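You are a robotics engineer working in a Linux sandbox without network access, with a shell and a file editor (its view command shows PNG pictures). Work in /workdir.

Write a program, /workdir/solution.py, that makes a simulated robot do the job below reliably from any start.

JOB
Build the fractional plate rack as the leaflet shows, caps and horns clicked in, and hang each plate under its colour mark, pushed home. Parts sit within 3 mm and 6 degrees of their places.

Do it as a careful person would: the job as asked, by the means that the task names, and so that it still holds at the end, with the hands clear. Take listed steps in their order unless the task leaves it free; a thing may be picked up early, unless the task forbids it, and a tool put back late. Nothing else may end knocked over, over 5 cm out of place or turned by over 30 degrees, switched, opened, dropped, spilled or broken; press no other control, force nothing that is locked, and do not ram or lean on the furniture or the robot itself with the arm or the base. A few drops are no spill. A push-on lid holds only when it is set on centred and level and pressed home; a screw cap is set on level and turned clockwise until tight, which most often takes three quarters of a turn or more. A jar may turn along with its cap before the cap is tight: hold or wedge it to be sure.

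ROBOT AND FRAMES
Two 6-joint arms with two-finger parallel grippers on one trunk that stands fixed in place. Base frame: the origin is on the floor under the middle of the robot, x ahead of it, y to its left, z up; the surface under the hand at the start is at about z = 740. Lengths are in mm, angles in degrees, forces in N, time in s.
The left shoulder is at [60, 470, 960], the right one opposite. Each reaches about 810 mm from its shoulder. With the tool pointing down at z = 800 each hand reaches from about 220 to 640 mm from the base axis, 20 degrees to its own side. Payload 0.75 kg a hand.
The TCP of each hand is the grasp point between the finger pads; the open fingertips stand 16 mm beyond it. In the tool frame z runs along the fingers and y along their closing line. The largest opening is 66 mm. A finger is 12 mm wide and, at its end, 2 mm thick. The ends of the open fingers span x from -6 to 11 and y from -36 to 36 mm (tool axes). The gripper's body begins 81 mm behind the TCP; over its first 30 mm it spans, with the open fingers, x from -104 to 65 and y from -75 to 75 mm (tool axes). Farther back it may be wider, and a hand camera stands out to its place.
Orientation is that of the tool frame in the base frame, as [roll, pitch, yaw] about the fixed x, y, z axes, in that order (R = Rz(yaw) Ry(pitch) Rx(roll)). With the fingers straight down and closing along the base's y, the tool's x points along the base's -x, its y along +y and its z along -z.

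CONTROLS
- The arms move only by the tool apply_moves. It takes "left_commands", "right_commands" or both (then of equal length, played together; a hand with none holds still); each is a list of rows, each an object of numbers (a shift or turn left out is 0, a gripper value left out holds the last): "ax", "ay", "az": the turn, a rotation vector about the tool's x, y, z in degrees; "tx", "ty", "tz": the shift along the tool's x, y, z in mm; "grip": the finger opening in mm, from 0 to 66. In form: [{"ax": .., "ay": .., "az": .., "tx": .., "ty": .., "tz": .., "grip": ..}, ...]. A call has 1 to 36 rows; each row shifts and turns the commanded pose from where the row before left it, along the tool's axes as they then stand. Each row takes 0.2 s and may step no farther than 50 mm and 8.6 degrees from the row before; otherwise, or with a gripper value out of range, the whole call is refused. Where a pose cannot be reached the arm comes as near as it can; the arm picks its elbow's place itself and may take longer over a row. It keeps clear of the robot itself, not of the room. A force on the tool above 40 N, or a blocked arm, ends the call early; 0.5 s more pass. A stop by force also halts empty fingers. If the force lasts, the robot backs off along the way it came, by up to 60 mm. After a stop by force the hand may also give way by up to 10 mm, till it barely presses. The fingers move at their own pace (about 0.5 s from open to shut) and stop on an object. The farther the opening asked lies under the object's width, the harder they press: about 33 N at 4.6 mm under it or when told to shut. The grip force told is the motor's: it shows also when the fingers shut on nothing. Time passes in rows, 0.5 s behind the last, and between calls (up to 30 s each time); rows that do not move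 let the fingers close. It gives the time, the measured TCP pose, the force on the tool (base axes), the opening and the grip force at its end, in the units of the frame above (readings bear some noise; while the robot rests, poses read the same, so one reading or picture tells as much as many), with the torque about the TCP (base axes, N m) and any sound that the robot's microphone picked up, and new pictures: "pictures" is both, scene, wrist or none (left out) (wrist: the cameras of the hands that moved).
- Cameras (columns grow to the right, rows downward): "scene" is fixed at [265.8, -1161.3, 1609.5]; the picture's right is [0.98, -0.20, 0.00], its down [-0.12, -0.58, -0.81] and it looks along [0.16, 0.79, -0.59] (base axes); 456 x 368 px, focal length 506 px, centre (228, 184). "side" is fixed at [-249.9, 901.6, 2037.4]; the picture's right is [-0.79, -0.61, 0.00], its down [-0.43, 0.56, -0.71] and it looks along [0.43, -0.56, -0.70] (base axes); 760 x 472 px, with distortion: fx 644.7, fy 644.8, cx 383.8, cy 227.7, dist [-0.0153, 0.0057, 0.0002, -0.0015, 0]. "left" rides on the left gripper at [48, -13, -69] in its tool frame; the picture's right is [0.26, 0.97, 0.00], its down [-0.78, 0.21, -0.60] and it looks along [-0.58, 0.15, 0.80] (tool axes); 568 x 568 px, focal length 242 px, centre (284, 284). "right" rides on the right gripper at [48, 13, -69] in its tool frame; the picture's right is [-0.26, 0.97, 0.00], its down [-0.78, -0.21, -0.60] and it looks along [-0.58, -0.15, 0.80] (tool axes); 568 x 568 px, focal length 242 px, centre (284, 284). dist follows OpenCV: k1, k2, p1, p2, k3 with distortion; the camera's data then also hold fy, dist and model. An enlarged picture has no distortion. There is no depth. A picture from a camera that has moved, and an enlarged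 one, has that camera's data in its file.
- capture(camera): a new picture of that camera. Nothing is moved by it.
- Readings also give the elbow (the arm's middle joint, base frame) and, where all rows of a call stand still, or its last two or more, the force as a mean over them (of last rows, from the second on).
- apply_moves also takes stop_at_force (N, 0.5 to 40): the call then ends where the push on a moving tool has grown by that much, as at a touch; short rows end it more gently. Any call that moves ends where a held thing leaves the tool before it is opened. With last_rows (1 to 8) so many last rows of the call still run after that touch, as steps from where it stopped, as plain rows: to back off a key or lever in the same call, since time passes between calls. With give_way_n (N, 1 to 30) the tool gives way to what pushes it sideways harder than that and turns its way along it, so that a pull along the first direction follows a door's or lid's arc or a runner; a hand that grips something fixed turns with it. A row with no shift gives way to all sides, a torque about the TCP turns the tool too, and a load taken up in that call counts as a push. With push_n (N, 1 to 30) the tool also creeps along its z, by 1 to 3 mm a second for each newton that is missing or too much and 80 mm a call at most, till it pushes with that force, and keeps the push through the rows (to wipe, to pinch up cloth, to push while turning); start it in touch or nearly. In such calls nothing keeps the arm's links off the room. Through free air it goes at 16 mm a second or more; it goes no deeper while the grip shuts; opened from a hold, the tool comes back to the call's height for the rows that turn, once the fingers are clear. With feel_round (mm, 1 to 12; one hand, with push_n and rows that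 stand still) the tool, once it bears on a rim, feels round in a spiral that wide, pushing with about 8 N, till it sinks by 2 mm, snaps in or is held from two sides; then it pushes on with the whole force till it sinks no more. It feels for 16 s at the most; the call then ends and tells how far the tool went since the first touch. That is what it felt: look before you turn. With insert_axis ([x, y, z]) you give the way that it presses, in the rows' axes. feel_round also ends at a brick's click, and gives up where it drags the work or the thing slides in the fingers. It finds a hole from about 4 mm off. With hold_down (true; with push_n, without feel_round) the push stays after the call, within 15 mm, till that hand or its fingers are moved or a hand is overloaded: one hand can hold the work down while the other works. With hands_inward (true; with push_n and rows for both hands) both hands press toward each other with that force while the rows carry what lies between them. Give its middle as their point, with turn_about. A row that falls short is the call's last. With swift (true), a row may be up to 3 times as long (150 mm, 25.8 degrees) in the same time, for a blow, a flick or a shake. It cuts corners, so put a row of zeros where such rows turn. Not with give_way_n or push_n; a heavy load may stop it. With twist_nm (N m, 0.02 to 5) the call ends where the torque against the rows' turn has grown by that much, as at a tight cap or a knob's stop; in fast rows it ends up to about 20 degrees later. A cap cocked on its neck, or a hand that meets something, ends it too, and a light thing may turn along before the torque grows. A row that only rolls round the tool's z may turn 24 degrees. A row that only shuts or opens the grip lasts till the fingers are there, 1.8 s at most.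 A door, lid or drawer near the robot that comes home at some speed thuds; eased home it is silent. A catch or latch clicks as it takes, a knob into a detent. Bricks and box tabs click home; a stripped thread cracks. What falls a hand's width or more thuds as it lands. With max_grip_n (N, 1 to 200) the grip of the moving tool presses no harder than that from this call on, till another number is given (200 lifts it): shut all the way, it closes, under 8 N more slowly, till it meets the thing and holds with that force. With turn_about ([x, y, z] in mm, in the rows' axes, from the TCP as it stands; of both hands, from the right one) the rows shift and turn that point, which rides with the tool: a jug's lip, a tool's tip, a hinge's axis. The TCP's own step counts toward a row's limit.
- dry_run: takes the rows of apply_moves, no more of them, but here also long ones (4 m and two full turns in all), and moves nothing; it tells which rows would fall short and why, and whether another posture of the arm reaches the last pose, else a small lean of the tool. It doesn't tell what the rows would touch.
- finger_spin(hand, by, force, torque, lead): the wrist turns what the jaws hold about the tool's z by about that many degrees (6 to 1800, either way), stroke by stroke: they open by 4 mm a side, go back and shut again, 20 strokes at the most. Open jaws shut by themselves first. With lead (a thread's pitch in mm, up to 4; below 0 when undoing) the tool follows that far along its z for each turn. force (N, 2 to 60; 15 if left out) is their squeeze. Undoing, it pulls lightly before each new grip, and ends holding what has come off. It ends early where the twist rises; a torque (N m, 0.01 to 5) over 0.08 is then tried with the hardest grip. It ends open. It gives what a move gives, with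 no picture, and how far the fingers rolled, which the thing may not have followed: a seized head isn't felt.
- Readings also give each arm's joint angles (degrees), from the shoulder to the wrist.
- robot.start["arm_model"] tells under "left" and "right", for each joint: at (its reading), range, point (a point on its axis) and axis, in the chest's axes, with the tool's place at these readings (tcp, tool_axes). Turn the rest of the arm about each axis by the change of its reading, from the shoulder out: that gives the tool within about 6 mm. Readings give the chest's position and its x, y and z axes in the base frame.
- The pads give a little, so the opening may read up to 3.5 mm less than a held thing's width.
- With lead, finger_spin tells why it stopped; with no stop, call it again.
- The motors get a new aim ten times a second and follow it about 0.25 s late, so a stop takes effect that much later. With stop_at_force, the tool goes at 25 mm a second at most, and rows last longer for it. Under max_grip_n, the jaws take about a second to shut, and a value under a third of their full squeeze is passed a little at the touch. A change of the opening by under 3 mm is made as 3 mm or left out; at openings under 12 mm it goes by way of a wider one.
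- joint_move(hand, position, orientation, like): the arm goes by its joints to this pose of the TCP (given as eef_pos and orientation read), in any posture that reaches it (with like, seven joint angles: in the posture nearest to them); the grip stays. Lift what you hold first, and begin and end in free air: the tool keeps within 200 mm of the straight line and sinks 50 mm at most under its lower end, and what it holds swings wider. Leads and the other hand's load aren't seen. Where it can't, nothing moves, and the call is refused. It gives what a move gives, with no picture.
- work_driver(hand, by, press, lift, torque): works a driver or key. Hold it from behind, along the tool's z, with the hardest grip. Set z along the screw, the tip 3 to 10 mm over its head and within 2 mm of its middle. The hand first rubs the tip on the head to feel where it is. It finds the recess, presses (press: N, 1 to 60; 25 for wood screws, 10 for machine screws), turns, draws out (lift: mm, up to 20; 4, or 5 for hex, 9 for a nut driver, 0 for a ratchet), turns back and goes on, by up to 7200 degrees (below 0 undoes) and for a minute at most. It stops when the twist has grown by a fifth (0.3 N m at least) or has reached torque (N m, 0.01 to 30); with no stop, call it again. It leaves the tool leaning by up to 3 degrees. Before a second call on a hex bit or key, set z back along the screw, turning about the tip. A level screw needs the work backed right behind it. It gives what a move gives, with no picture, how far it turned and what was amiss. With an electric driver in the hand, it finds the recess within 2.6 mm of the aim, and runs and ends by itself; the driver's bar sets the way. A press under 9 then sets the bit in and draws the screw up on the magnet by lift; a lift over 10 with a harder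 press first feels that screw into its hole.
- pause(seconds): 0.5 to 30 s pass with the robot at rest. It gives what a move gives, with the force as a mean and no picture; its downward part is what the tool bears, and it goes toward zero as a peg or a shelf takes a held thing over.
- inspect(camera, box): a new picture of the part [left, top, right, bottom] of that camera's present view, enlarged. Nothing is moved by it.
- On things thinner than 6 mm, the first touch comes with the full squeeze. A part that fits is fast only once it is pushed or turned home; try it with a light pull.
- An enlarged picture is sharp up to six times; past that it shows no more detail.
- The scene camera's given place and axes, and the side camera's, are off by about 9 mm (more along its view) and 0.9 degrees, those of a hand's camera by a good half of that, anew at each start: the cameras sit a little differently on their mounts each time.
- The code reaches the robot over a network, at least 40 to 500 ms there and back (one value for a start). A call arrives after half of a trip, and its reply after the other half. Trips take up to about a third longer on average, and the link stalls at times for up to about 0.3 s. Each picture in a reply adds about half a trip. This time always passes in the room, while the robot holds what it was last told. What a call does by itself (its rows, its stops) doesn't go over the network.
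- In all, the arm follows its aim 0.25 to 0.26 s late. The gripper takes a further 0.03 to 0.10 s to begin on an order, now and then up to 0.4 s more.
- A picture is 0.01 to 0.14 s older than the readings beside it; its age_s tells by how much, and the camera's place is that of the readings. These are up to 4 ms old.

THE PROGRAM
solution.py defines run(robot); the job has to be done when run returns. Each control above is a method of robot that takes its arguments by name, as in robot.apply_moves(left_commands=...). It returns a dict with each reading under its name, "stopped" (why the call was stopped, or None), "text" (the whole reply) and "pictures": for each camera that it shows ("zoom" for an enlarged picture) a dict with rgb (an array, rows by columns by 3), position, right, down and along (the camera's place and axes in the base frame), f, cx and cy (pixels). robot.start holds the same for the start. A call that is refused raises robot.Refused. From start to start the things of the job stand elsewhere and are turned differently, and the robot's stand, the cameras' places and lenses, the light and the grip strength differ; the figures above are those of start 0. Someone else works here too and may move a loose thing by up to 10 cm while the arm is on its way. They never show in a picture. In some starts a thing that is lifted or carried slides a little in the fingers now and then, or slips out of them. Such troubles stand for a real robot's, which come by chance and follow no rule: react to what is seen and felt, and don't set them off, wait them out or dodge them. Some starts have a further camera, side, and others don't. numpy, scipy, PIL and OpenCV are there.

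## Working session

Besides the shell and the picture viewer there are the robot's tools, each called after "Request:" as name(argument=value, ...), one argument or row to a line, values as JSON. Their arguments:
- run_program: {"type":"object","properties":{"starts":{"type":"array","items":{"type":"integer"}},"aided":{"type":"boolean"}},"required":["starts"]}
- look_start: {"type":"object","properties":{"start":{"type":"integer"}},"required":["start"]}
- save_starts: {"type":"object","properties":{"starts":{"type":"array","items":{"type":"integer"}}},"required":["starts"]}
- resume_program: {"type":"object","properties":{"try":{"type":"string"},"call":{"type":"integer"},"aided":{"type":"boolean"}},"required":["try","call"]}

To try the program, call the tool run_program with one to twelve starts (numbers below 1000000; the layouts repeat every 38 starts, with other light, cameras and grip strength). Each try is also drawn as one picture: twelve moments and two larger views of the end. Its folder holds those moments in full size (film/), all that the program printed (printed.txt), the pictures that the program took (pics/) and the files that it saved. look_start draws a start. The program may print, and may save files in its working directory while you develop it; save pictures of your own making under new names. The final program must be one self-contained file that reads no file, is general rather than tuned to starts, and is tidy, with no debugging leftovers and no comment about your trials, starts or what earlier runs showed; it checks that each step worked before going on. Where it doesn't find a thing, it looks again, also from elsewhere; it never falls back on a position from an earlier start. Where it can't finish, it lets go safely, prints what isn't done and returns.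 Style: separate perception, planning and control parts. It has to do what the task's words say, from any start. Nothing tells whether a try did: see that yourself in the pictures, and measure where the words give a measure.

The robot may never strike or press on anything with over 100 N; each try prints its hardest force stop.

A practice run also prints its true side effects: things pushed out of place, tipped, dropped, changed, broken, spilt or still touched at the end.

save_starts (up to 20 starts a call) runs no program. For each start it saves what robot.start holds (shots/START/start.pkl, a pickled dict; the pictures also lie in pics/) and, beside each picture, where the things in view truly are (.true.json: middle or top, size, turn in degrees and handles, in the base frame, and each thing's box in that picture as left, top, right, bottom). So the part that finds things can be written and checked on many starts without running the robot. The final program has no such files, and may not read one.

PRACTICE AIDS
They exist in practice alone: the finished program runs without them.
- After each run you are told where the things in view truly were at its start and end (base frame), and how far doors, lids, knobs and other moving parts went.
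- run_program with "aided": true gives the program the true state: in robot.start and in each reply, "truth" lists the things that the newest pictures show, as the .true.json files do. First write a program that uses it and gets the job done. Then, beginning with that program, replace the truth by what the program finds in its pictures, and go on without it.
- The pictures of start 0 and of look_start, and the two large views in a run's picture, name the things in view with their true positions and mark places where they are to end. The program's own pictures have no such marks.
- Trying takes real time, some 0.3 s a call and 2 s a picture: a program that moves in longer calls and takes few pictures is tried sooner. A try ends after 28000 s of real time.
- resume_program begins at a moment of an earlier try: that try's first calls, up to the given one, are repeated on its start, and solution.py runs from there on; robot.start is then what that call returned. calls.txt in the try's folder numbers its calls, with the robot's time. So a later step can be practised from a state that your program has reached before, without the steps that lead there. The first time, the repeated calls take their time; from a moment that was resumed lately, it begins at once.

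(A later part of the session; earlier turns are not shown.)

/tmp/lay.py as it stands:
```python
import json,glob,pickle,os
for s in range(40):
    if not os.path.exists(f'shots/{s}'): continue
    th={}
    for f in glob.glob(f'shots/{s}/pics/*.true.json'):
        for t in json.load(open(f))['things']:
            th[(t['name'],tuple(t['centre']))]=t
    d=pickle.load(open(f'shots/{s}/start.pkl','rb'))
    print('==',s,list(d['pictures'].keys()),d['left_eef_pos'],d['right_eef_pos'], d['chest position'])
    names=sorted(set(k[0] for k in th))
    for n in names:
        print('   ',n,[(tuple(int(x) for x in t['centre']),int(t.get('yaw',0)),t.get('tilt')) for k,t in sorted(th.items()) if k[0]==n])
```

```bash
cd /workdir; python3 /tmp/lay.py | grep -E "==|cap|panel" | paste - - - | sed -e 's/channel cap//' -e 's/plywood back panel//' -e "s/\['scene', 'right', 'left', 'side'\]/S/" | tail -20; python3 /tmp/lay.py | grep -E "bumper" | awk '{print $4}' | sort | uniq -c; python3 /tmp/lay.py | awk '{print $1,$2,$3}' | grep -v == | sort | uniq -c | sort -rn | head -30
```

```text
== 20 S [305.9, 736.5, 1028.3] [341.7, -86.0, 1020.3] [-0.1, -0.2, 960.0]	     [((335, 2, 747), -151, 0), ((525, -596, 747), -107, 0)]	     [((595, -70, 796), -90, 90)]
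== 21 S [367.8, 198.8, 1036.9] [280.0, -69.6, 1068.6] [-0.1, -0.0, 959.7]	     [((215, -203, 747), 158, 0), ((282, -213, 747), 94, 0)]	     [((595, -20, 796), -90, 90)]
== 22 S [388.5, 221.7, 1035.8] [282.6, -57.9, 1066.5] [0.1, 0.1, 959.9]	     [((337, 2, 747), 16, 0), ((567, -546, 747), -81, 0)]	     [((595, -20, 796), -90, 90)]
== 23 S [380.0, 173.1, 980.1] [340.5, -90.2, 1010.9] [-0.0, -0.2, 960.1]	     [((354, -119, 747), 29, 0), ((660, -113, 747), -152, 0)]	     [((595, -70, 796), -90, 90)]
== 24 S [367.7, 198.6, 1008.0] [280.7, -68.3, 1068.1] [-0.1, -0.1, 959.9]	     [((384, -332, 747), 70, 0), ((673, -387, 747), -155, 0)]	     [((595, -20, 796), -90, 90)]
== 25 S [335.9, 109.3, 1041.1] [400.2, -225.2, 1004.3] [0.1, 0.1, 960.0]	     [((357, -139, 747), 72, 0), ((603, -607, 747), -62, 0)]	     [((595, -120, 796), -90, 90)]
== 26 S [360.9, 211.1, 1059.2] [342.1, -82.1, 1006.9] [-0.0, -0.0, 960.0]	     [((485, -299, 747), -87, 0), ((705, -382, 747), 79, 0)]	     [((595, -20, 796), -90, 90)]
== 27 S [388.5, 252.7, 1007.7] [268.7, -106.0, 1059.7] [-0.2, 0.0, 960.1]	     [((341, -28, 747), 128, 0), ((670, -249, 747), 106, 0)]	     [((558, -70, 790), -92, 90)]
== 28 S [381.3, 319.7, 1014.0] [350.8, -20.1, 976.5] [0.2, -0.0, 960.0]	     [((311, -191, 747), 40, 0), ((496, -234, 747), -107, 0)]	     [((595, 30, 796), -90, 90)]
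== 29 S [358.4, 215.8, 1016.5] [340.0, -92.1, 1027.6] [-0.1, -0.0, 960.2]	     [((330, 31, 747), -12, 0), ((395, -284, 747), -71, 0)]	     [((595, -20, 796), -90, 90)]
== 30 S [387.3, 268.6, 988.7] [285.5, -40.7, 1056.3] [0.1, 0.1, 959.8]	     [((290, -89, 747), 21, 0), ((296, -288, 747), -158, 0)]	     [((595, 30, 796), -90, 90)]
== 31 S [329.4, 711.8, 1016.6] [375.9, -180.5, 1001.1] [-0.1, -0.1, 959.9]	     [((285, -554, 747), 81, 0), ((344, -141, 747), -129, 0)]	     [((595, -120, 796), -90, 90)]
== 32 S [398.0, 225.5, 985.7] [338.1, -99.9, 1008.1] [-0.2, -0.1, 959.8]	     [((363, -127, 747), 162, 0), ((673, -439, 747), 28, 0)]	     [((552, -65, 790), -89, 90)]
== 33 S [329.1, 711.9, 1005.4] [311.1, -168.3, 1072.7] [0.3, 0.1, 959.9]	     [((274, -289, 747), 173, 0), ((421, -400, 747), 165, 0)]	     [((644, -119, 790), -96, 90)]
== 34 S [398.1, 282.4, 1062.2] [342.7, -79.5, 1012.7] [-0.1, 0.0, 959.9]	     [((622, -506, 747), 37, 0), ((706, -288, 747), 134, 0)]	     [((539, -19, 782), -90, 131)]
== 35 S [307.8, 174.8, 1054.1] [336.6, -104.7, 974.8] [0.1, -0.2, 960.1]	     [((362, -137, 747), -75, 0), ((447, -517, 747), -158, 0)]	     [((595, -20, 796), -90, 90)]
== 36 S [346.8, 234.3, 1035.1] [277.1, -81.9, 1073.1] [0.0, 0.0, 960.0]	     [((292, -309, 747), -166, 0), ((472, -256, 747), -75, 0)]	     [((595, -20, 796), -90, 90)]
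== 37 S [276.4, 85.8, 1073.3] [333.9, -112.7, 996.3] [-0.0, 0.1, 960.0]	     [((344, -74, 747), -129, 0), ((382, -363, 747), -127, 0)]	     [((558, -116, 790), -89, 90)]
== 38 S [312.9, 165.9, 1063.4] [267.5, -110.8, 1060.0] [0.0, -0.1, 959.9]	     [((454, -352, 747), -42, 0), ((667, -331, 747), -62, 0)]	     [((595, -120, 796), -90, 90)]
== 39 S [334.0, 114.7, 1009.6] [329.8, -125.9, 1004.9] [0.0, -0.2, 960.2]	     [((323, -558, 747), 123, 0), ((344, -285, 747), -2, 0)]	     [((643, -133, 790), -88, 90)]
      4 -362,
     19 -412,
      6 -462,
     11 -512,
     40 white half-kilo plate
     40 teal quarter-kilo plate
     40 rubber bumper [((415,
     40 plywood back panel
     40 orange eighth-kilo plate
      2 channel cap [((454,
      2 channel cap [((330,
      2 channel cap [((323,
      1 channel cap [((656,
      1 channel cap [((622,
      1 channel cap [((535,
      1 channel cap [((485,
      1 channel cap [((399,
      1 channel cap [((384,
      1 channel cap [((365,
      1 channel cap [((363,
      1 channel cap [((362,
      1 channel cap [((359,
      1 channel cap [((358,
      1 channel cap [((357,
      1 channel cap [((355,
      1 channel cap [((354,
      1 channel cap [((352,
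      1 channel cap [((344,
      1 channel cap [((341,
      1 channel cap [((337,
      1 channel cap [((335,
      1 channel cap [((327,
      1 channel cap [((325,
      1 channel cap [((324,
```

```bash
cd /workdir; mkdir -p tmp; cat > /tmp/m.py <<'E'
import pickle,cv2,numpy as np
ims=[]
for s in [0,4,9,18]:
    d=pickle.load(open(f'shots/{s}/start.pkl','rb'))
    ims.append(d['pictures']['side']['rgb'])
cv2.imwrite('tmp/a.png',np.vstack([np.hstack(ims[:2]),np.hstack(ims[2:])])[:,:,::-1])
d=pickle.load(open(f'shots/0/start.pkl','rb'))
im=d['pictures']['right']['rgb'][::-1,::-1][0:220,0:340]
cv2.imwrite('tmp/b.png',cv2.resize(im,None,fx=4,fy=4,interpolation=cv2.INTER_CUBIC)[:,:,::-1])
E
python3 /tmp/m.py
```

```text
(no output)
```

View /workdir/tmp/a.png

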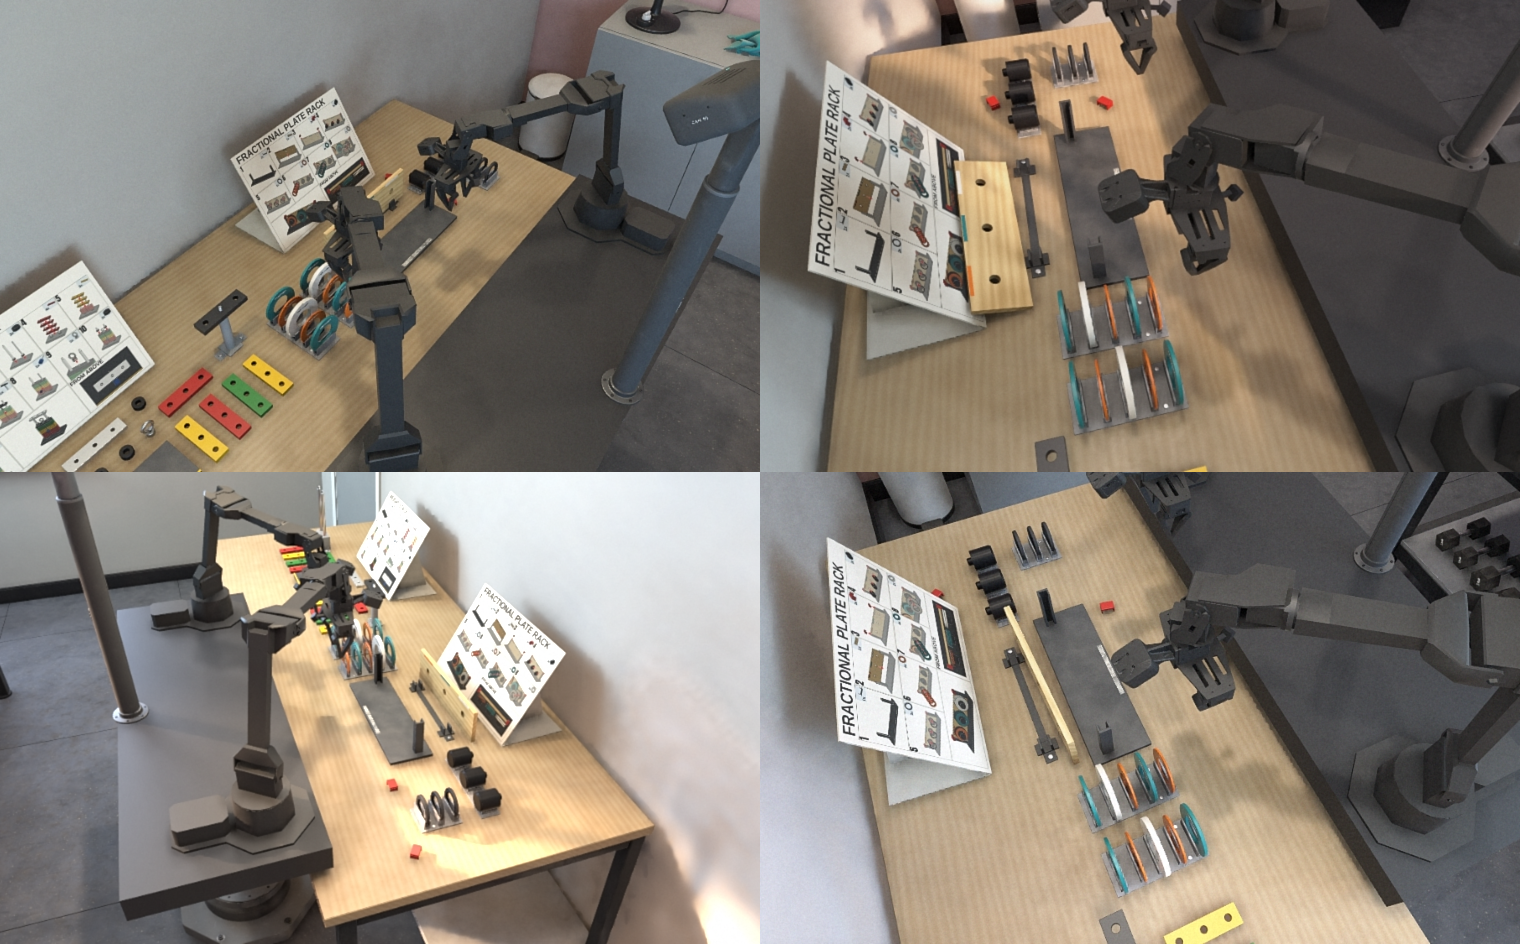

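View /workdir/tmp/b.png

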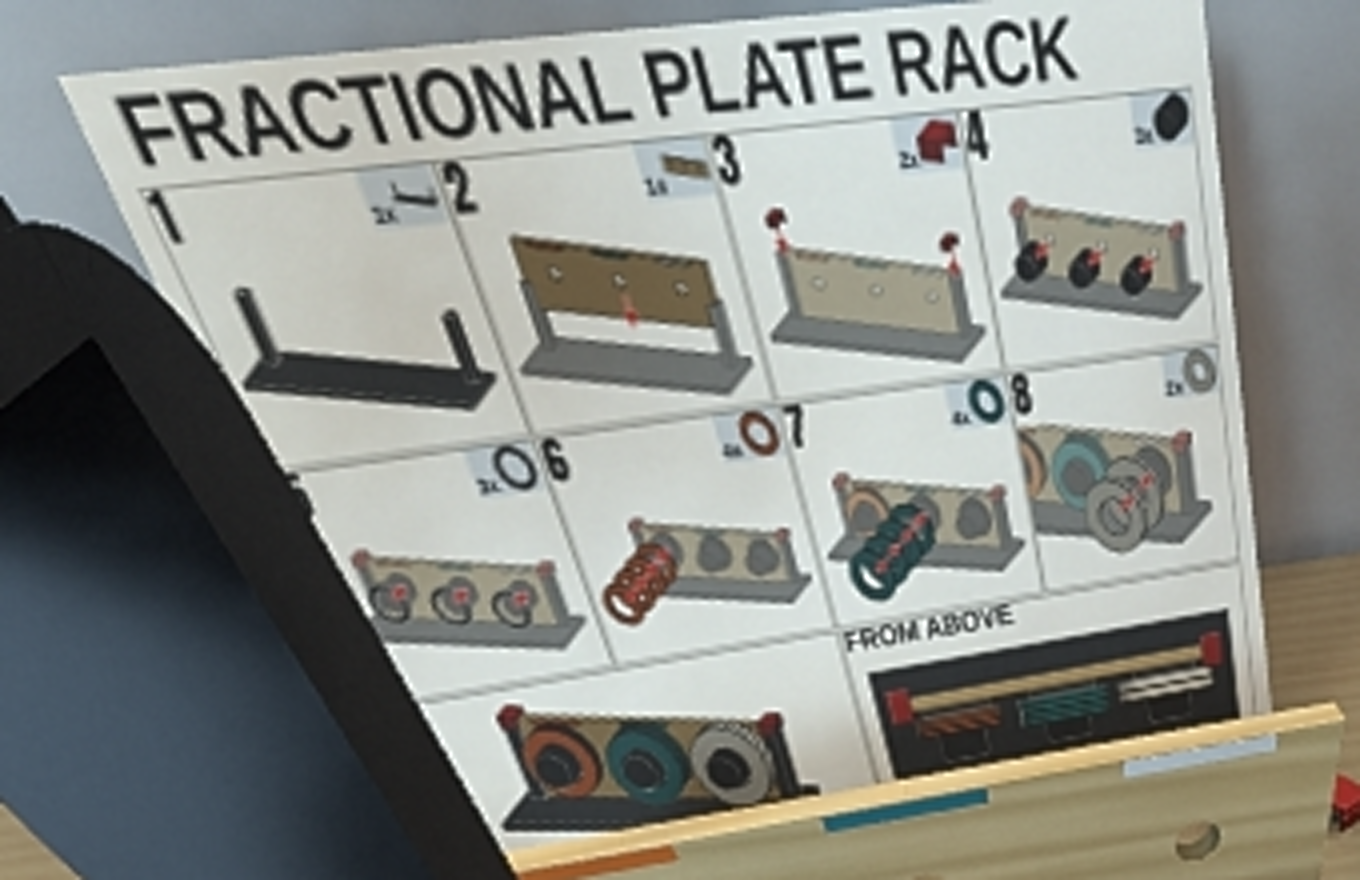

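```bash
cd /workdir; mkdir -p dev; cat > dev/lib0.py <<'E'
import numpy as np, pickle, cv2, time
from scipy.spatial.transform import Rotation as Rot
def rpy(o): return Rot.from_euler('xyz',o,degrees=True).as_matrix()
def Rz(a): return Rot.from_euler('z',a,degrees=True).as_matrix()
def Ry(a): return Rot.from_euler('y',a,degrees=True).as_matrix()
def Rx(a): return Rot.from_euler('x',a,degrees=True).as_matrix()
DOWN=np.diag([-1.,1,-1])
class Bot:
    def __init__(s,robot):
        s.r=robot; s.last=robot.start; s.n=0
        s.cmd={h:s.pose(h) for h in('left','right')}
    def pose(s,h): return np.array(s.last[h+'_eef_pos'],float), rpy(s.last[h+'_orientation'])
    def rows(s,p0,R0,p1,R1,step=40,astep=8):
        rv=Rot.from_matrix(R0.T@R1).as_rotvec(degrees=True)
        n=int(max(1,np.ceil(np.linalg.norm(p1-p0)/step),np.ceil(np.linalg.norm(rv)/astep)))
        out=[];R=R0
        for i in range(n):
            t=R.T@(p1-p0)/n; a=rv/n
            out.append(dict(tx=t[0],ty=t[1],tz=t[2],ax=a[0],ay=a[1],az=a[2]))
            R=R@Rot.from_rotvec(a,degrees=True).as_matrix()
        return [{k:float(v) for k,v in r.items()} for r in out]
    def go(s,h,p,R=None,grip=None,step=40,frm='meas',hold=0,**kw):
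        p0,R0=s.pose(h) if frm=='meas' else s.cmd[h]
        if R is None: R=R0
        p=np.array(p,float)
        rows=s.rows(p0,R0,p,R,step)+[{}]*hold
        if grip is not None: rows[0]['grip']=grip
        for i in range(0,len(rows),36):
            s.last=s.r.apply_moves(**{h+'_commands':rows[i:i+36]},**kw)
        s.cmd[h]=(p,R)
        q,Q=s.pose(h)
        print('go',h,p.round(1),'err',(q-p).round(1),Rot.from_matrix(Q@R.T).as_rotvec(degrees=True).round(1),'F',s.last[h+'_wrist_force'],s.last['stopped'],'t',s.last['time_s'],'w',s.last[h+'_grip_width'])
    def save(s,rep,name):
        pickle.dump(rep,open(f'{name}.pkl','wb'))
    def cap(s,cam,name,box=None):
        rep=s.r.capture(camera=cam) if box is None else s.r.inspect(camera=cam,box=box)
        rep=dict(rep); rep['state']={k:v for k,v in s.last.items() if k not in('pictures',)}
        s.save(rep,name); return rep
E
cat dev/lib0.py > solution.py; cat >> solution.py <<'E'
def run(robot):
    b=Bot(robot)
    print(robot.start.keys())
    r=b.cap('right','z0',[250,380,560,568]); print(r['text'], r.keys(), {k:(v if k!='rgb' else v.shape) for k,v in r['pictures']['zoom'].items()})
    r=b.cap('scene','z1',[200,220,350,350]); print({k:(v if k!='rgb' else v.shape) for k,v in r['pictures']['zoom'].items()})
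    b.go('right',[400,-120,930],DOWN); b.cap('right','a1')
    b.go('right',[400,-120,930],DOWN);
    b.go('right',[400,-120,930],DOWN);
    b.go('right',[400,-290,920],DOWN); b.cap('right','a2')
    b.go('right',[450,-450,880],DOWN); b.cap('right','a3')
    b.go('right',[380,-510,880],DOWN); b.cap('right','a4')
    print(b.last['text'])
E
```

```text
(no output)
```

Request:
run_program(
  starts=[0],
  aided=true,
)

```text
start 0: the program ran to its end; ended at 14 s after 12 calls; force stops 0; side effects: none; picture: runs/004_start0/film.png
truly, at the start (base frame, mm): plywood back panel middle [595.0, -120.0, 796.0], turned -90.0 degrees; rubber bumper middle [415.0, -512.0, 779.0], turned -90.0 degrees; orange eighth-kilo plate middle [415.0, 143.0, 788.0], turned -90.0 degrees; orange eighth-kilo plate middle [487.0, 143.0, 788.0], turned -90.0 degrees; orange eighth-kilo plate middle [451.0, 263.0, 788.0], turned -90.0 degrees; orange eighth-kilo plate middle [523.0, 263.0, 788.0], turned -90.0 degrees; rubber bumper middle [451.0, -512.0, 779.0], turned -90.0 degrees; teal quarter-kilo plate middle [451.0, 142.0, 792.0], turned -90.0 degrees; teal quarter-kilo plate middle [559.0, 142.0, 792.0], turned -90.0 degrees; teal quarter-kilo plate middle [415.0, 262.0, 792.0], turned -90.0 degrees; teal quarter-kilo plate middle [559.0, 262.0, 792.0], turned -90.0 degrees; rubber bumper middle [487.0, -512.0, 779.0], turned -90.0 degrees; white half-kilo plate middle [523.0, 142.0, 796.0], turned -90.0 degrees; white half-kilo plate middle [487.0, 262.0, 796.0], turned -90.0 degrees; channel cap middle [454.0, -352.0, 747.0], turned -42.0 degrees; channel cap middle [667.0, -331.0, 747.0], turned -62.0 degrees
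truly, at the end (base frame, mm): plywood back panel middle [595.0, -120.0, 796.0], turned -90.0 degrees; rubber bumper middle [415.0, -512.0, 779.0], turned -90.0 degrees; orange eighth-kilo plate middle [415.0, 143.0, 788.0], turned -90.0 degrees; orange eighth-kilo plate middle [487.0, 143.0, 788.0], turned -90.0 degrees; orange eighth-kilo plate middle [451.0, 263.0, 788.0], turned -90.0 degrees; orange eighth-kilo plate middle [523.0, 263.0, 788.0], turned -90.0 degrees; rubber bumper middle [451.0, -512.0, 779.0], turned -90.0 degrees; teal quarter-kilo plate middle [451.0, 142.0, 792.0], turned -90.0 degrees; teal quarter-kilo plate middle [559.0, 142.0, 792.0], turned -90.0 degrees; teal quarter-kilo plate middle [415.0, 262.0, 792.0], turned -90.0 degrees; teal quarter-kilo plate middle [559.0, 262.0, 792.0], turned -90.0 degrees; rubber bumper middle [487.0, -512.0, 779.0], turned -90.0 degrees; white half-kilo plate middle [523.0, 142.0, 796.0], turned -90.0 degrees; white half-kilo plate middle [487.0, 262.0, 796.0], turned -90.0 degrees; channel cap middle [454.0, -352.0, 747.0], turned -42.0 degrees; channel cap middle [667.0, -331.0, 747.0], turned -62.0 degrees
dict_keys(['stopped', 'text', 'time_s', 'left_eef_pos', 'left_orientation', 'left_wrist_force', 'left_torque', 'left_grip_width', 'left_grasp_force', 'left_joint angles', 'left_elbow', 'right_eef_pos', 'right_orientation', 'right_wrist_force', 'right_torque', 'right_grip_width', 'right_grasp_force', 'right_joint angles', 'right_elbow', 'chest position', 'chest axes', 'truth', 'pictures', 'arm_model'])
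1.83 times; it has an f, cx and cy of its own dict_keys(['stopped', 'text', '1.83 times; it has an f, cx and cy of its own', 'truth', 'pictures', 'state']) {'position': array([ 276.6, -128.6, 1058.7]), 'right': array([ 0.2509,  0.9678, -0.0196]), 'down': array([ 0.7839, -0.1913,  0.5908]), 'along': array([ 0.568 , -0.1636, -0.8065]), 'f': 443.4, 'cx': 62.3, 'cy': 47.6, 'age_s': 0.045, 'rgb': (568, 568, 3)}
{'position': array([  265.8, -1161.3,  1609.5]), 'right': array([ 0.9806, -0.196 ,  0.    ]), 'down': array([-0.1154, -0.5775, -0.8082]), 'along': array([ 0.1584,  0.7925, -0.5889]), 'f': 1431.1, 'cx': 95.0, 'cy': -101.9, 'age_s': 0.096, 'rgb': (368, 456, 3)}
go right [ 400. -120.  930.] err [-3.6 -0.3  0.8] [-0.3  0.4 -0.1] F [-7.9, -6.7, -0.8] None t 2.9 w 66.0
go right [ 400. -120.  930.] err [-0.4  1.5  0.5] [ 0.2 -0.1  0. ] F [-6.7, -5.0, -1.3] None t 4.9 w 66.0
go right [ 400. -120.  930.] err [0.5 1.5 0.7] [ 0.4 -0.2  0. ] F [-5.7, -4.3, 0.3] None t 6.1 w 66.0
go right [ 400. -290.  920.] err [ 4.5  1.1 -6.9] [ 0.   0.7 -0.3] F [7.6, 3.7, -1.1] None t 8.1 w 66.0
go right [ 450. -450.  880.] err [-3.1 -0.5  4.6] [ 0.6 -0.1  0. ] F [-8.0, 0.2, 1.0] None t 10.8 w 66.0
go right [ 380. -510.  880.] err [ 5.5  1.9 -2.7] [ 0.5 -0.1  0.2] F [6.6, 0.3, -2.2] None t 13.2 w 66.0
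time_s: 13.2
left_eef_pos: [369.1, 195.0, 996.9]
left_orientation: [179.1, -1.0, 179.8]
left_wrist_force: [-0.3, 0.9, -0.3]
left_torque: [-0.04, -0.03, 0.01]
left_grip_width: 66.0
left_grasp_force: 0.0
left_joint angles: [41.6, 12.2, 0.0, 86.2, 0.0, 83.0, 41.4]
left_elbow: [151.1, 389.1, 1241.1]
right_eef_pos: [385.5, -508.1, 877.3]
right_orientation: [179.5, 0.1, -179.8]
right_wrist_force: [6.6, 0.3, -2.2]
right_torque: [0.12, 0.01, -0.18]
right_grip_width: 66.0
right_grasp_force: 0.1
right_joint angles: [-7.0, 4.9, 0.0, 121.2, 0.6, 53.9, -7.6]
right_elbow: [145.0, -480.0, 1253.9]
right joints allow a turn about the tool's z of: [180.0, -160.0]
chest position: [-0.1, -0.2, 960.0]
chest axes: [[1.0, 0.0, 0.0], [0.0, 1.0, 0.0], [0.0, 0.0, 1.0]]
```

```bash
cd /workdir; ls runs/004_start0 runs/004_start0/pics; cat runs/004_start0/calls.txt | cut -c1-200
```

```text
runs/004_start0:
a1.pkl
a2.pkl
a3.pkl
a4.pkl
calls.txt
film
film.png
pics
printed.txt
solution.py
z0.pkl
z1.pkl

runs/004_start0/pics:
000_left.json
000_left.png
000_right.json
000_right.png
000_scene.json
000_scene.png
000_side.json
000_side.png
001_zoom.json
001_zoom.png
002_zoom.json
002_zoom.png
004_right.json
004_right.png
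009_right.json
009_right.png
011_right.json
011_right.png
014_right.json
014_right.png
1 0.3 s inspect
2 1.0 s inspect
3 2.9 s apply_moves
4 3.4 s capture
5 4.9 s apply_moves
6 6.1 s apply_moves
7 8.1 s apply_moves
8 8.6 s capture
9 10.8 s apply_moves
10 11.4 s capture
11 13.2 s apply_moves
12 13.7 s capture
```

View /workdir/runs/004_start0/film.png

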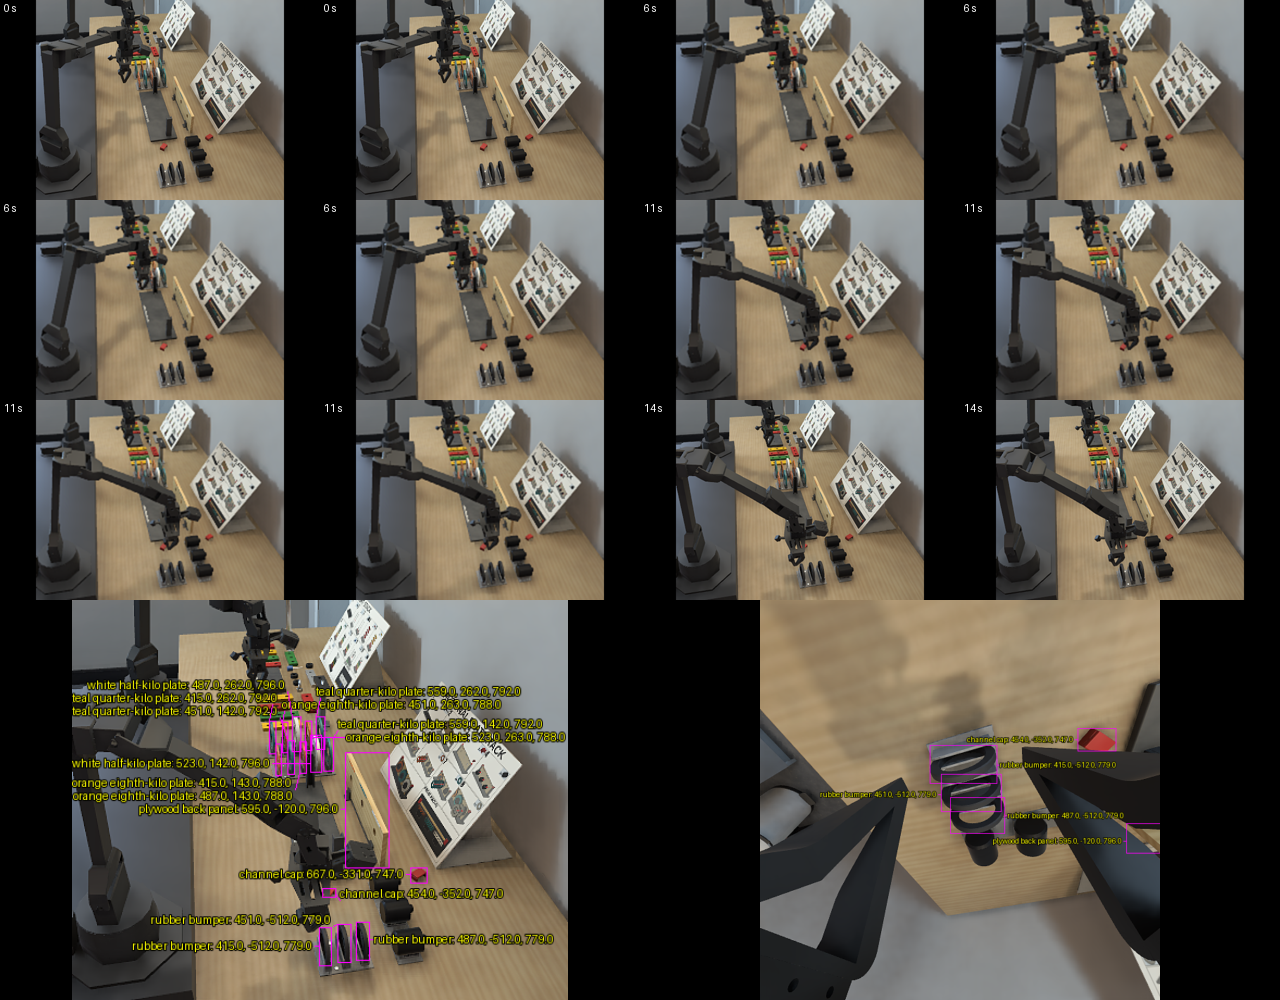

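```bash
cd /workdir; cat > dev/mont.py <<'E'
import sys,cv2,numpy as np
def mont(files,out,cols=2,rot=True,scale=1.0):
    ims=[]
    for f in files:
        im=cv2.imread(f) if isinstance(f,str) else f
        if rot and im.shape[0]==im.shape[1]: im=im[::-1,::-1]
        ims.append(im)
    H=max(i.shape[0] for i in ims);W=max(i.shape[1] for i in ims)
    rows=(len(ims)+cols-1)//cols
    o=np.zeros((rows*H,cols*W,3),np.uint8)
    for k,i in enumerate(ims): o[k//cols*H:k//cols*H+i.shape[0],k%cols*W:k%cols*W+i.shape[1]]=i
    if scale!=1: o=cv2.resize(o,None,fx=scale,fy=scale,interpolation=cv2.INTER_AREA if scale<1 else cv2.INTER_CUBIC)
    cv2.imwrite(out,o)
if __name__=='__main__':
    mont(sys.argv[3:],sys.argv[1],int(sys.argv[2]))
E
cd runs/004_start0/pics; python3 /workdir/dev/mont.py /workdir/tmp/a.png 3 001_zoom.png 002_zoom.png 004_right.png 009_right.png 011_right.png 014_right.png
```

```text
(no output)
```

View /workdir/tmp/a.png

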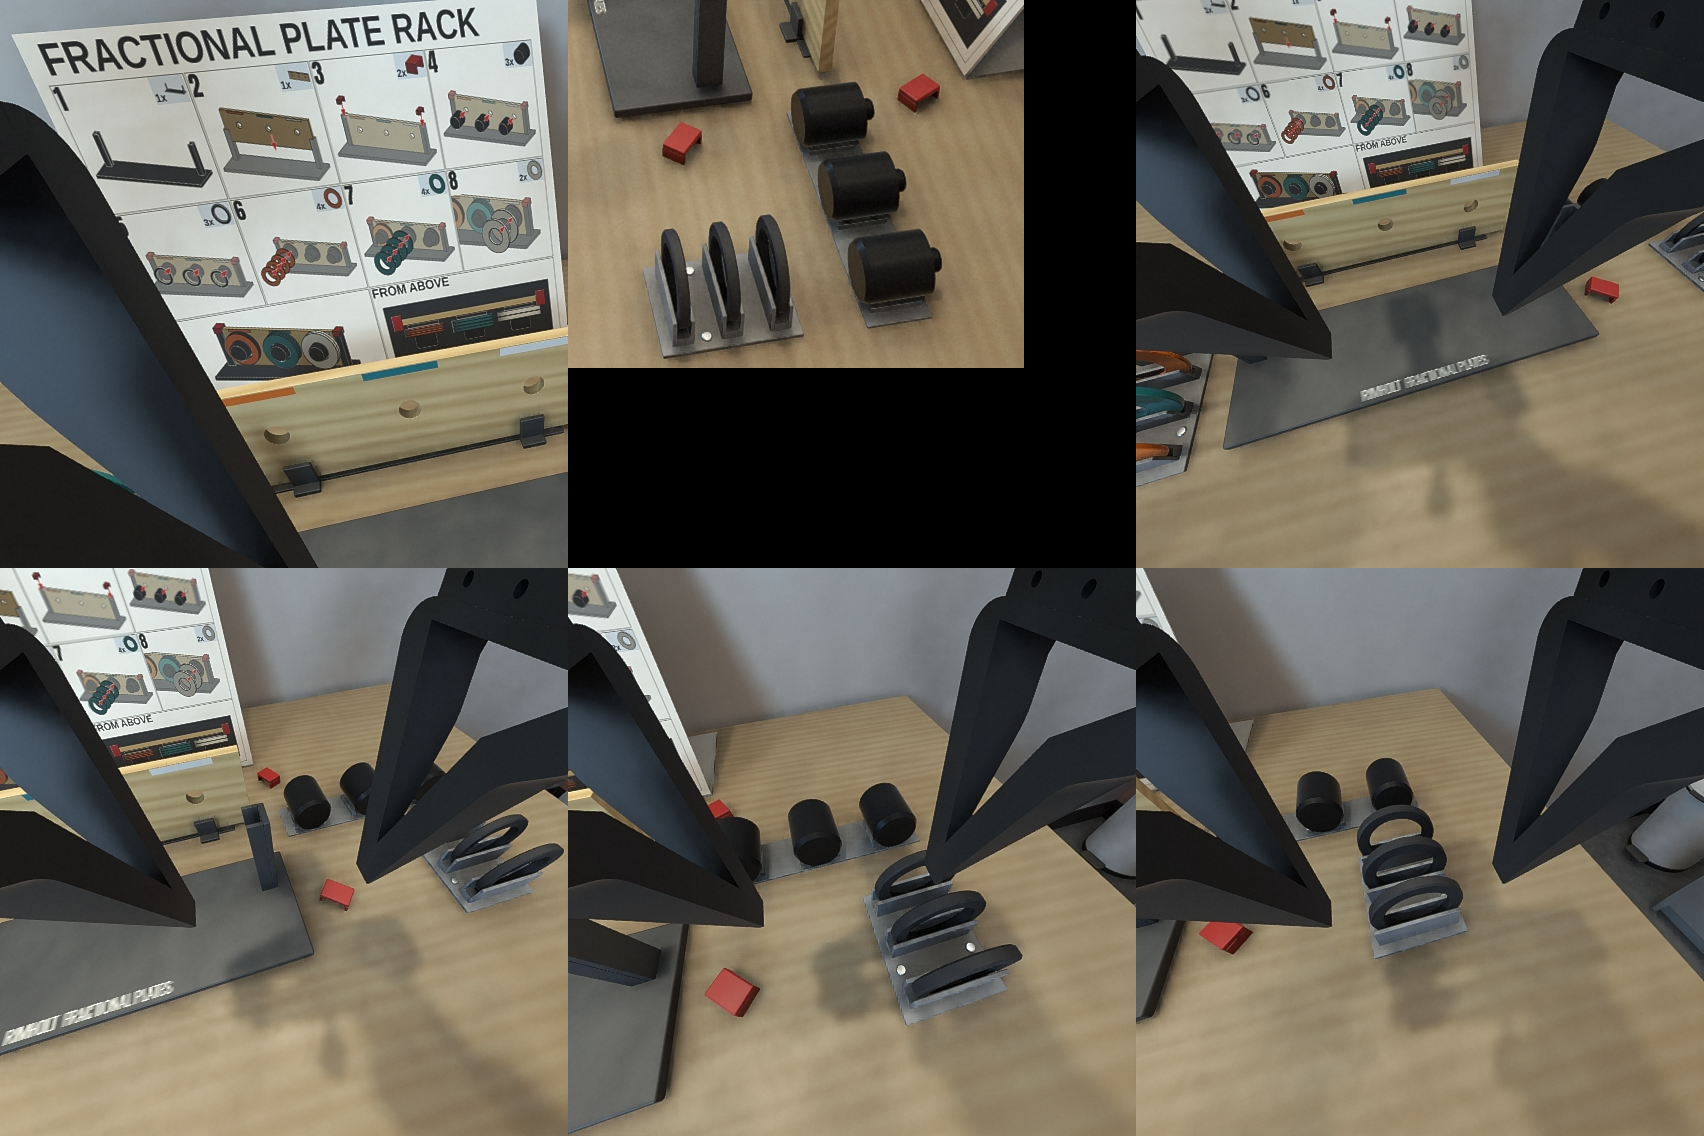

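```bash
cd /workdir
cat >> dev/lib0.py <<'E'
CAM={'right':np.array([48,13,-69.]),'left':np.array([48,-13,-69.])}
def toolR(z,x):
    z=np.array(z,float);z/=np.linalg.norm(z);x=np.array(x,float);x=x-z*(x@z);x/=np.linalg.norm(x)
    return np.c_[x,np.cross(z,x),z]
def camera_of(bot,h):
    s=bot.r.start; pic=s['pictures'][h]
    R0=rpy(s[h+'_orientation']);p0=np.array(s[h+'_eef_pos'])
    C=R0.T@np.c_[pic['right'],pic['down'],pic['along']]; c=R0.T@(pic['position']-p0)
    p,R=bot.pose(h); return p+R@c,R@C,pic['f']
def look(bot,h,target,size,name):
    if h in CAM: c,C,f=camera_of(bot,h); cx=cy=284;W=H=568
    else:
        pic=bot.r.start['pictures'][h]; c=pic['position'];C=np.c_[pic['right'],pic['down'],pic['along']];f=pic['f'];cx=pic['cx'];cy=pic['cy'];H,W=pic['rgb'].shape[:2]
    q=C.T@(np.array(target,float)-c); u=cx+f*q[0]/q[2];v=cy+f*q[1]/q[2]; r=f*size/2/q[2]; r2=r*H/W
    box=[int(np.clip(u-r,0,W-20)),int(np.clip(v-r2,0,H-20)),int(np.clip(u+r,20,W)),int(np.clip(v+r2,20,H))]
    return bot.cap(h,name,box)
def place_cam(bot,h,campos,z,x):
    R=toolR(z,x); bot.go(h,np.array(campos,float)-R@CAM[h],R,frm='cmd')
E
cat dev/lib0.py > solution.py; cat >> solution.py <<'E'
def run(robot):
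    b=Bot(robot)
    look(b,'scene',[520,-290,800],200,'s1'); look(b,'scene',[570,-440,770],230,'s2'); look(b,'scene',[450,-500,770],200,'s3')
    b.go('right',[440,-290,930],DOWN,frm='cmd')
    b.go('right',[540,-300,900],DOWN,frm='cmd'); b.cap('right','a1'); look(b,'right',[520,-290,840],70,'a2'); look(b,'right',[454,-352,750],90,'a3')
    b.go('right',[570,-440,880],DOWN,frm='cmd'); b.cap('right','b1'); look(b,'right',[570,-440,770],130,'b2'); look(b,'right',[450,-512,770],150,'b3')
    b.go('right',[570,-440,900],Rz(90)@DOWN,frm='cmd'); b.cap('right','c0');
    b.go('right',[590,-440,850],Rz(90)@DOWN,frm='cmd'); b.cap('right','c1'); look(b,'right',[590,-440,770],110,'c2'); look(b,'right',[667,-331,750],80,'c3');look(b,'right',[520,-290,800],140,'c4')
    b.go('right',[470,-400,880],Rz(90)@DOWN,frm='cmd');
    b.go('right',[440,-360,800],Rz(90)@DOWN,frm='cmd'); b.cap('right','d1'); look(b,'right',[454,-352,750],60,'d2')
    b.go('right',[400,-360,900],DOWN,frm='cmd')
    b.go('right',[380,-350,800],DOWN,frm='cmd'); b.cap('right','e1'); look(b,'right',[454,-352,750],60,'e2')
    b.go('right',[380,-350,950],DOWN,frm='cmd')
    b.go('left',[400,200,900],DOWN,frm='cmd'); b.cap('left','f1'); look(b,'left',[450,260,780],170,'f2')
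    b.go('left',[480,100,920],DOWN,frm='cmd'); b.cap('left','g1'); look(b,'left',[450,140,780],190,'g2')
    b.go('left',[480,100,920],Rz(-90)@DOWN,frm='cmd'); b.cap('left','h1'); look(b,'left',[520,50,820],130,'h2')
E
```

```text
(no output)
```

Request:
run_program(
  starts=[0],
  aided=true,
)

```text
start 0: the program ran to its end; ended at 46 s after 37 calls; force stops 0; side effects: none; picture: runs/005_start0/film.png
truly, at the start (base frame, mm): plywood back panel middle [595.0, -120.0, 796.0], turned -90.0 degrees; rubber bumper middle [415.0, -512.0, 779.0], turned -90.0 degrees; orange eighth-kilo plate middle [415.0, 143.0, 788.0], turned -90.0 degrees; orange eighth-kilo plate middle [487.0, 143.0, 788.0], turned -90.0 degrees; orange eighth-kilo plate middle [451.0, 263.0, 788.0], turned -90.0 degrees; orange eighth-kilo plate middle [523.0, 263.0, 788.0], turned -90.0 degrees; rubber bumper middle [451.0, -512.0, 779.0], turned -90.0 degrees; teal quarter-kilo plate middle [451.0, 142.0, 792.0], turned -90.0 degrees; teal quarter-kilo plate middle [559.0, 142.0, 792.0], turned -90.0 degrees; teal quarter-kilo plate middle [415.0, 262.0, 792.0], turned -90.0 degrees; teal quarter-kilo plate middle [559.0, 262.0, 792.0], turned -90.0 degrees; rubber bumper middle [487.0, -512.0, 779.0], turned -90.0 degrees; white half-kilo plate middle [523.0, 142.0, 796.0], turned -90.0 degrees; white half-kilo plate middle [487.0, 262.0, 796.0], turned -90.0 degrees; channel cap middle [454.0, -352.0, 747.0], turned -42.0 degrees; channel cap middle [667.0, -331.0, 747.0], turned -62.0 degrees
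truly, at the end (base frame, mm): plywood back panel middle [595.0, -120.0, 796.0], turned -90.0 degrees; rubber bumper middle [415.0, -512.0, 779.0], turned -90.0 degrees; orange eighth-kilo plate middle [415.0, 143.0, 788.0], turned -90.0 degrees; orange eighth-kilo plate middle [487.0, 143.0, 788.0], turned -90.0 degrees; orange eighth-kilo plate middle [451.0, 263.0, 788.0], turned -90.0 degrees; orange eighth-kilo plate middle [523.0, 263.0, 788.0], turned -90.0 degrees; rubber bumper middle [451.0, -512.0, 779.0], turned -90.0 degrees; teal quarter-kilo plate middle [451.0, 142.0, 792.0], turned -90.0 degrees; teal quarter-kilo plate middle [559.0, 142.0, 792.0], turned -90.0 degrees; teal quarter-kilo plate middle [415.0, 262.0, 792.0], turned -90.0 degrees; teal quarter-kilo plate middle [559.0, 262.0, 792.0], turned -90.0 degrees; rubber bumper middle [487.0, -512.0, 779.0], turned -90.0 degrees; white half-kilo plate middle [523.0, 142.0, 796.0], turned -90.0 degrees; white half-kilo plate middle [487.0, 262.0, 796.0], turned -90.0 degrees; channel cap middle [454.0, -352.0, 747.0], turned -42.0 degrees; channel cap middle [667.0, -331.0, 747.0], turned -62.0 degrees
go right [ 440. -290.  930.] err [-0.8  3.3  3.8] [ 0.4 -0.  -0.1] F [-1.5, 0.4, 2.5] None t 4.0 w 66.0
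go right [ 540. -300.  900.] err [-1.7  2.5 -0.2] [0.4 0.5 0.1] F [-9.5, -2.5, -0.3] None t 5.9 w 66.0
go right [ 570. -440.  880.] err [-1.4  0.5 -1.6] [ 0.8  0.1 -0.3] F [-3.7, 0.1, 1.9] None t 9.9 w 66.0
go right [ 570. -440.  900.] err [ -3.2   0.4 -11.5] [ 0.8  1.8 -0.8] F [-4.3, -0.8, -3.6] None t 15.7 w 66.0
go right [ 590. -440.  850.] err [-3.7  1.6 -2. ] [ 0.8  1.  -0.4] F [-11.9, -0.9, 0.4] None t 17.8 w 66.0
go right [ 470. -400.  880.] err [ 1.5  0.8 -6.5] [0.6 1.2 0.1] F [8.2, 1.3, -2.2] None t 22.7 w 66.0
go right [ 440. -360.  800.] err [1.7 3.1 4.5] [ 0.8 -0.3  0.3] F [0.8, -0.6, 2.6] None t 24.3 w 66.0
go right [ 400. -360.  900.] err [ 0.1  0.6 -4.3] [0.7 0.7 0.2] F [6.7, 1.6, -2.1] None t 29.3 w 66.0
go right [ 380. -350.  800.] err [3.3 1.2 6. ] [ 0.9 -0.2  0.1] F [2.5, -0.4, 2.3] None t 31.0 w 66.0
go right [ 380. -350.  950.] err [-3.9 -0.2 -7.5] [0.5 1.  0.4] F [-0.6, 0.4, -3.7] None t 34.4 w 66.0
go left [400. 200. 900.] err [ 0.5 -2.8  5.2] [-0.3 -0.3  0.1] F [-1.0, -0.3, 2.4] None t 36.0 w 66.0
go left [480. 100. 920.] err [ 2.2  4.2 -0.7] [ 0.2  0.3 -0. ] F [-11.5, 11.4, -1.5] None t 39.3 w 66.0
go left [480. 100. 920.] err [1.8 1.8 1.6] [0.2 0.2 0.9] F [-12.1, 10.2, -1.5] None t 44.4 w 66.0
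```

```bash
cd /workdir; cat > dev/pm.py <<'E'
import sys,pickle,cv2
sys.path.insert(0,'/workdir/dev')
from mont import mont
def load(f):
    d=pickle.load(open(f,'rb')); return list(d['pictures'].values())[0]
if __name__=='__main__':
    run=sys.argv[1]
    mont([load(f'{run}/{n}.pkl')['rgb'][:,:,::-1] for n in sys.argv[4:]],sys.argv[2],int(sys.argv[3]))
E
python3 dev/pm.py runs/005_start0 tmp/a.png 3 a2 a3 b2 c2 d2 e2;python3 dev/pm.py runs/005_start0 tmp/b.png 3 b3 c4 f2 g2 h2 s1
```

```text
(no output)
```

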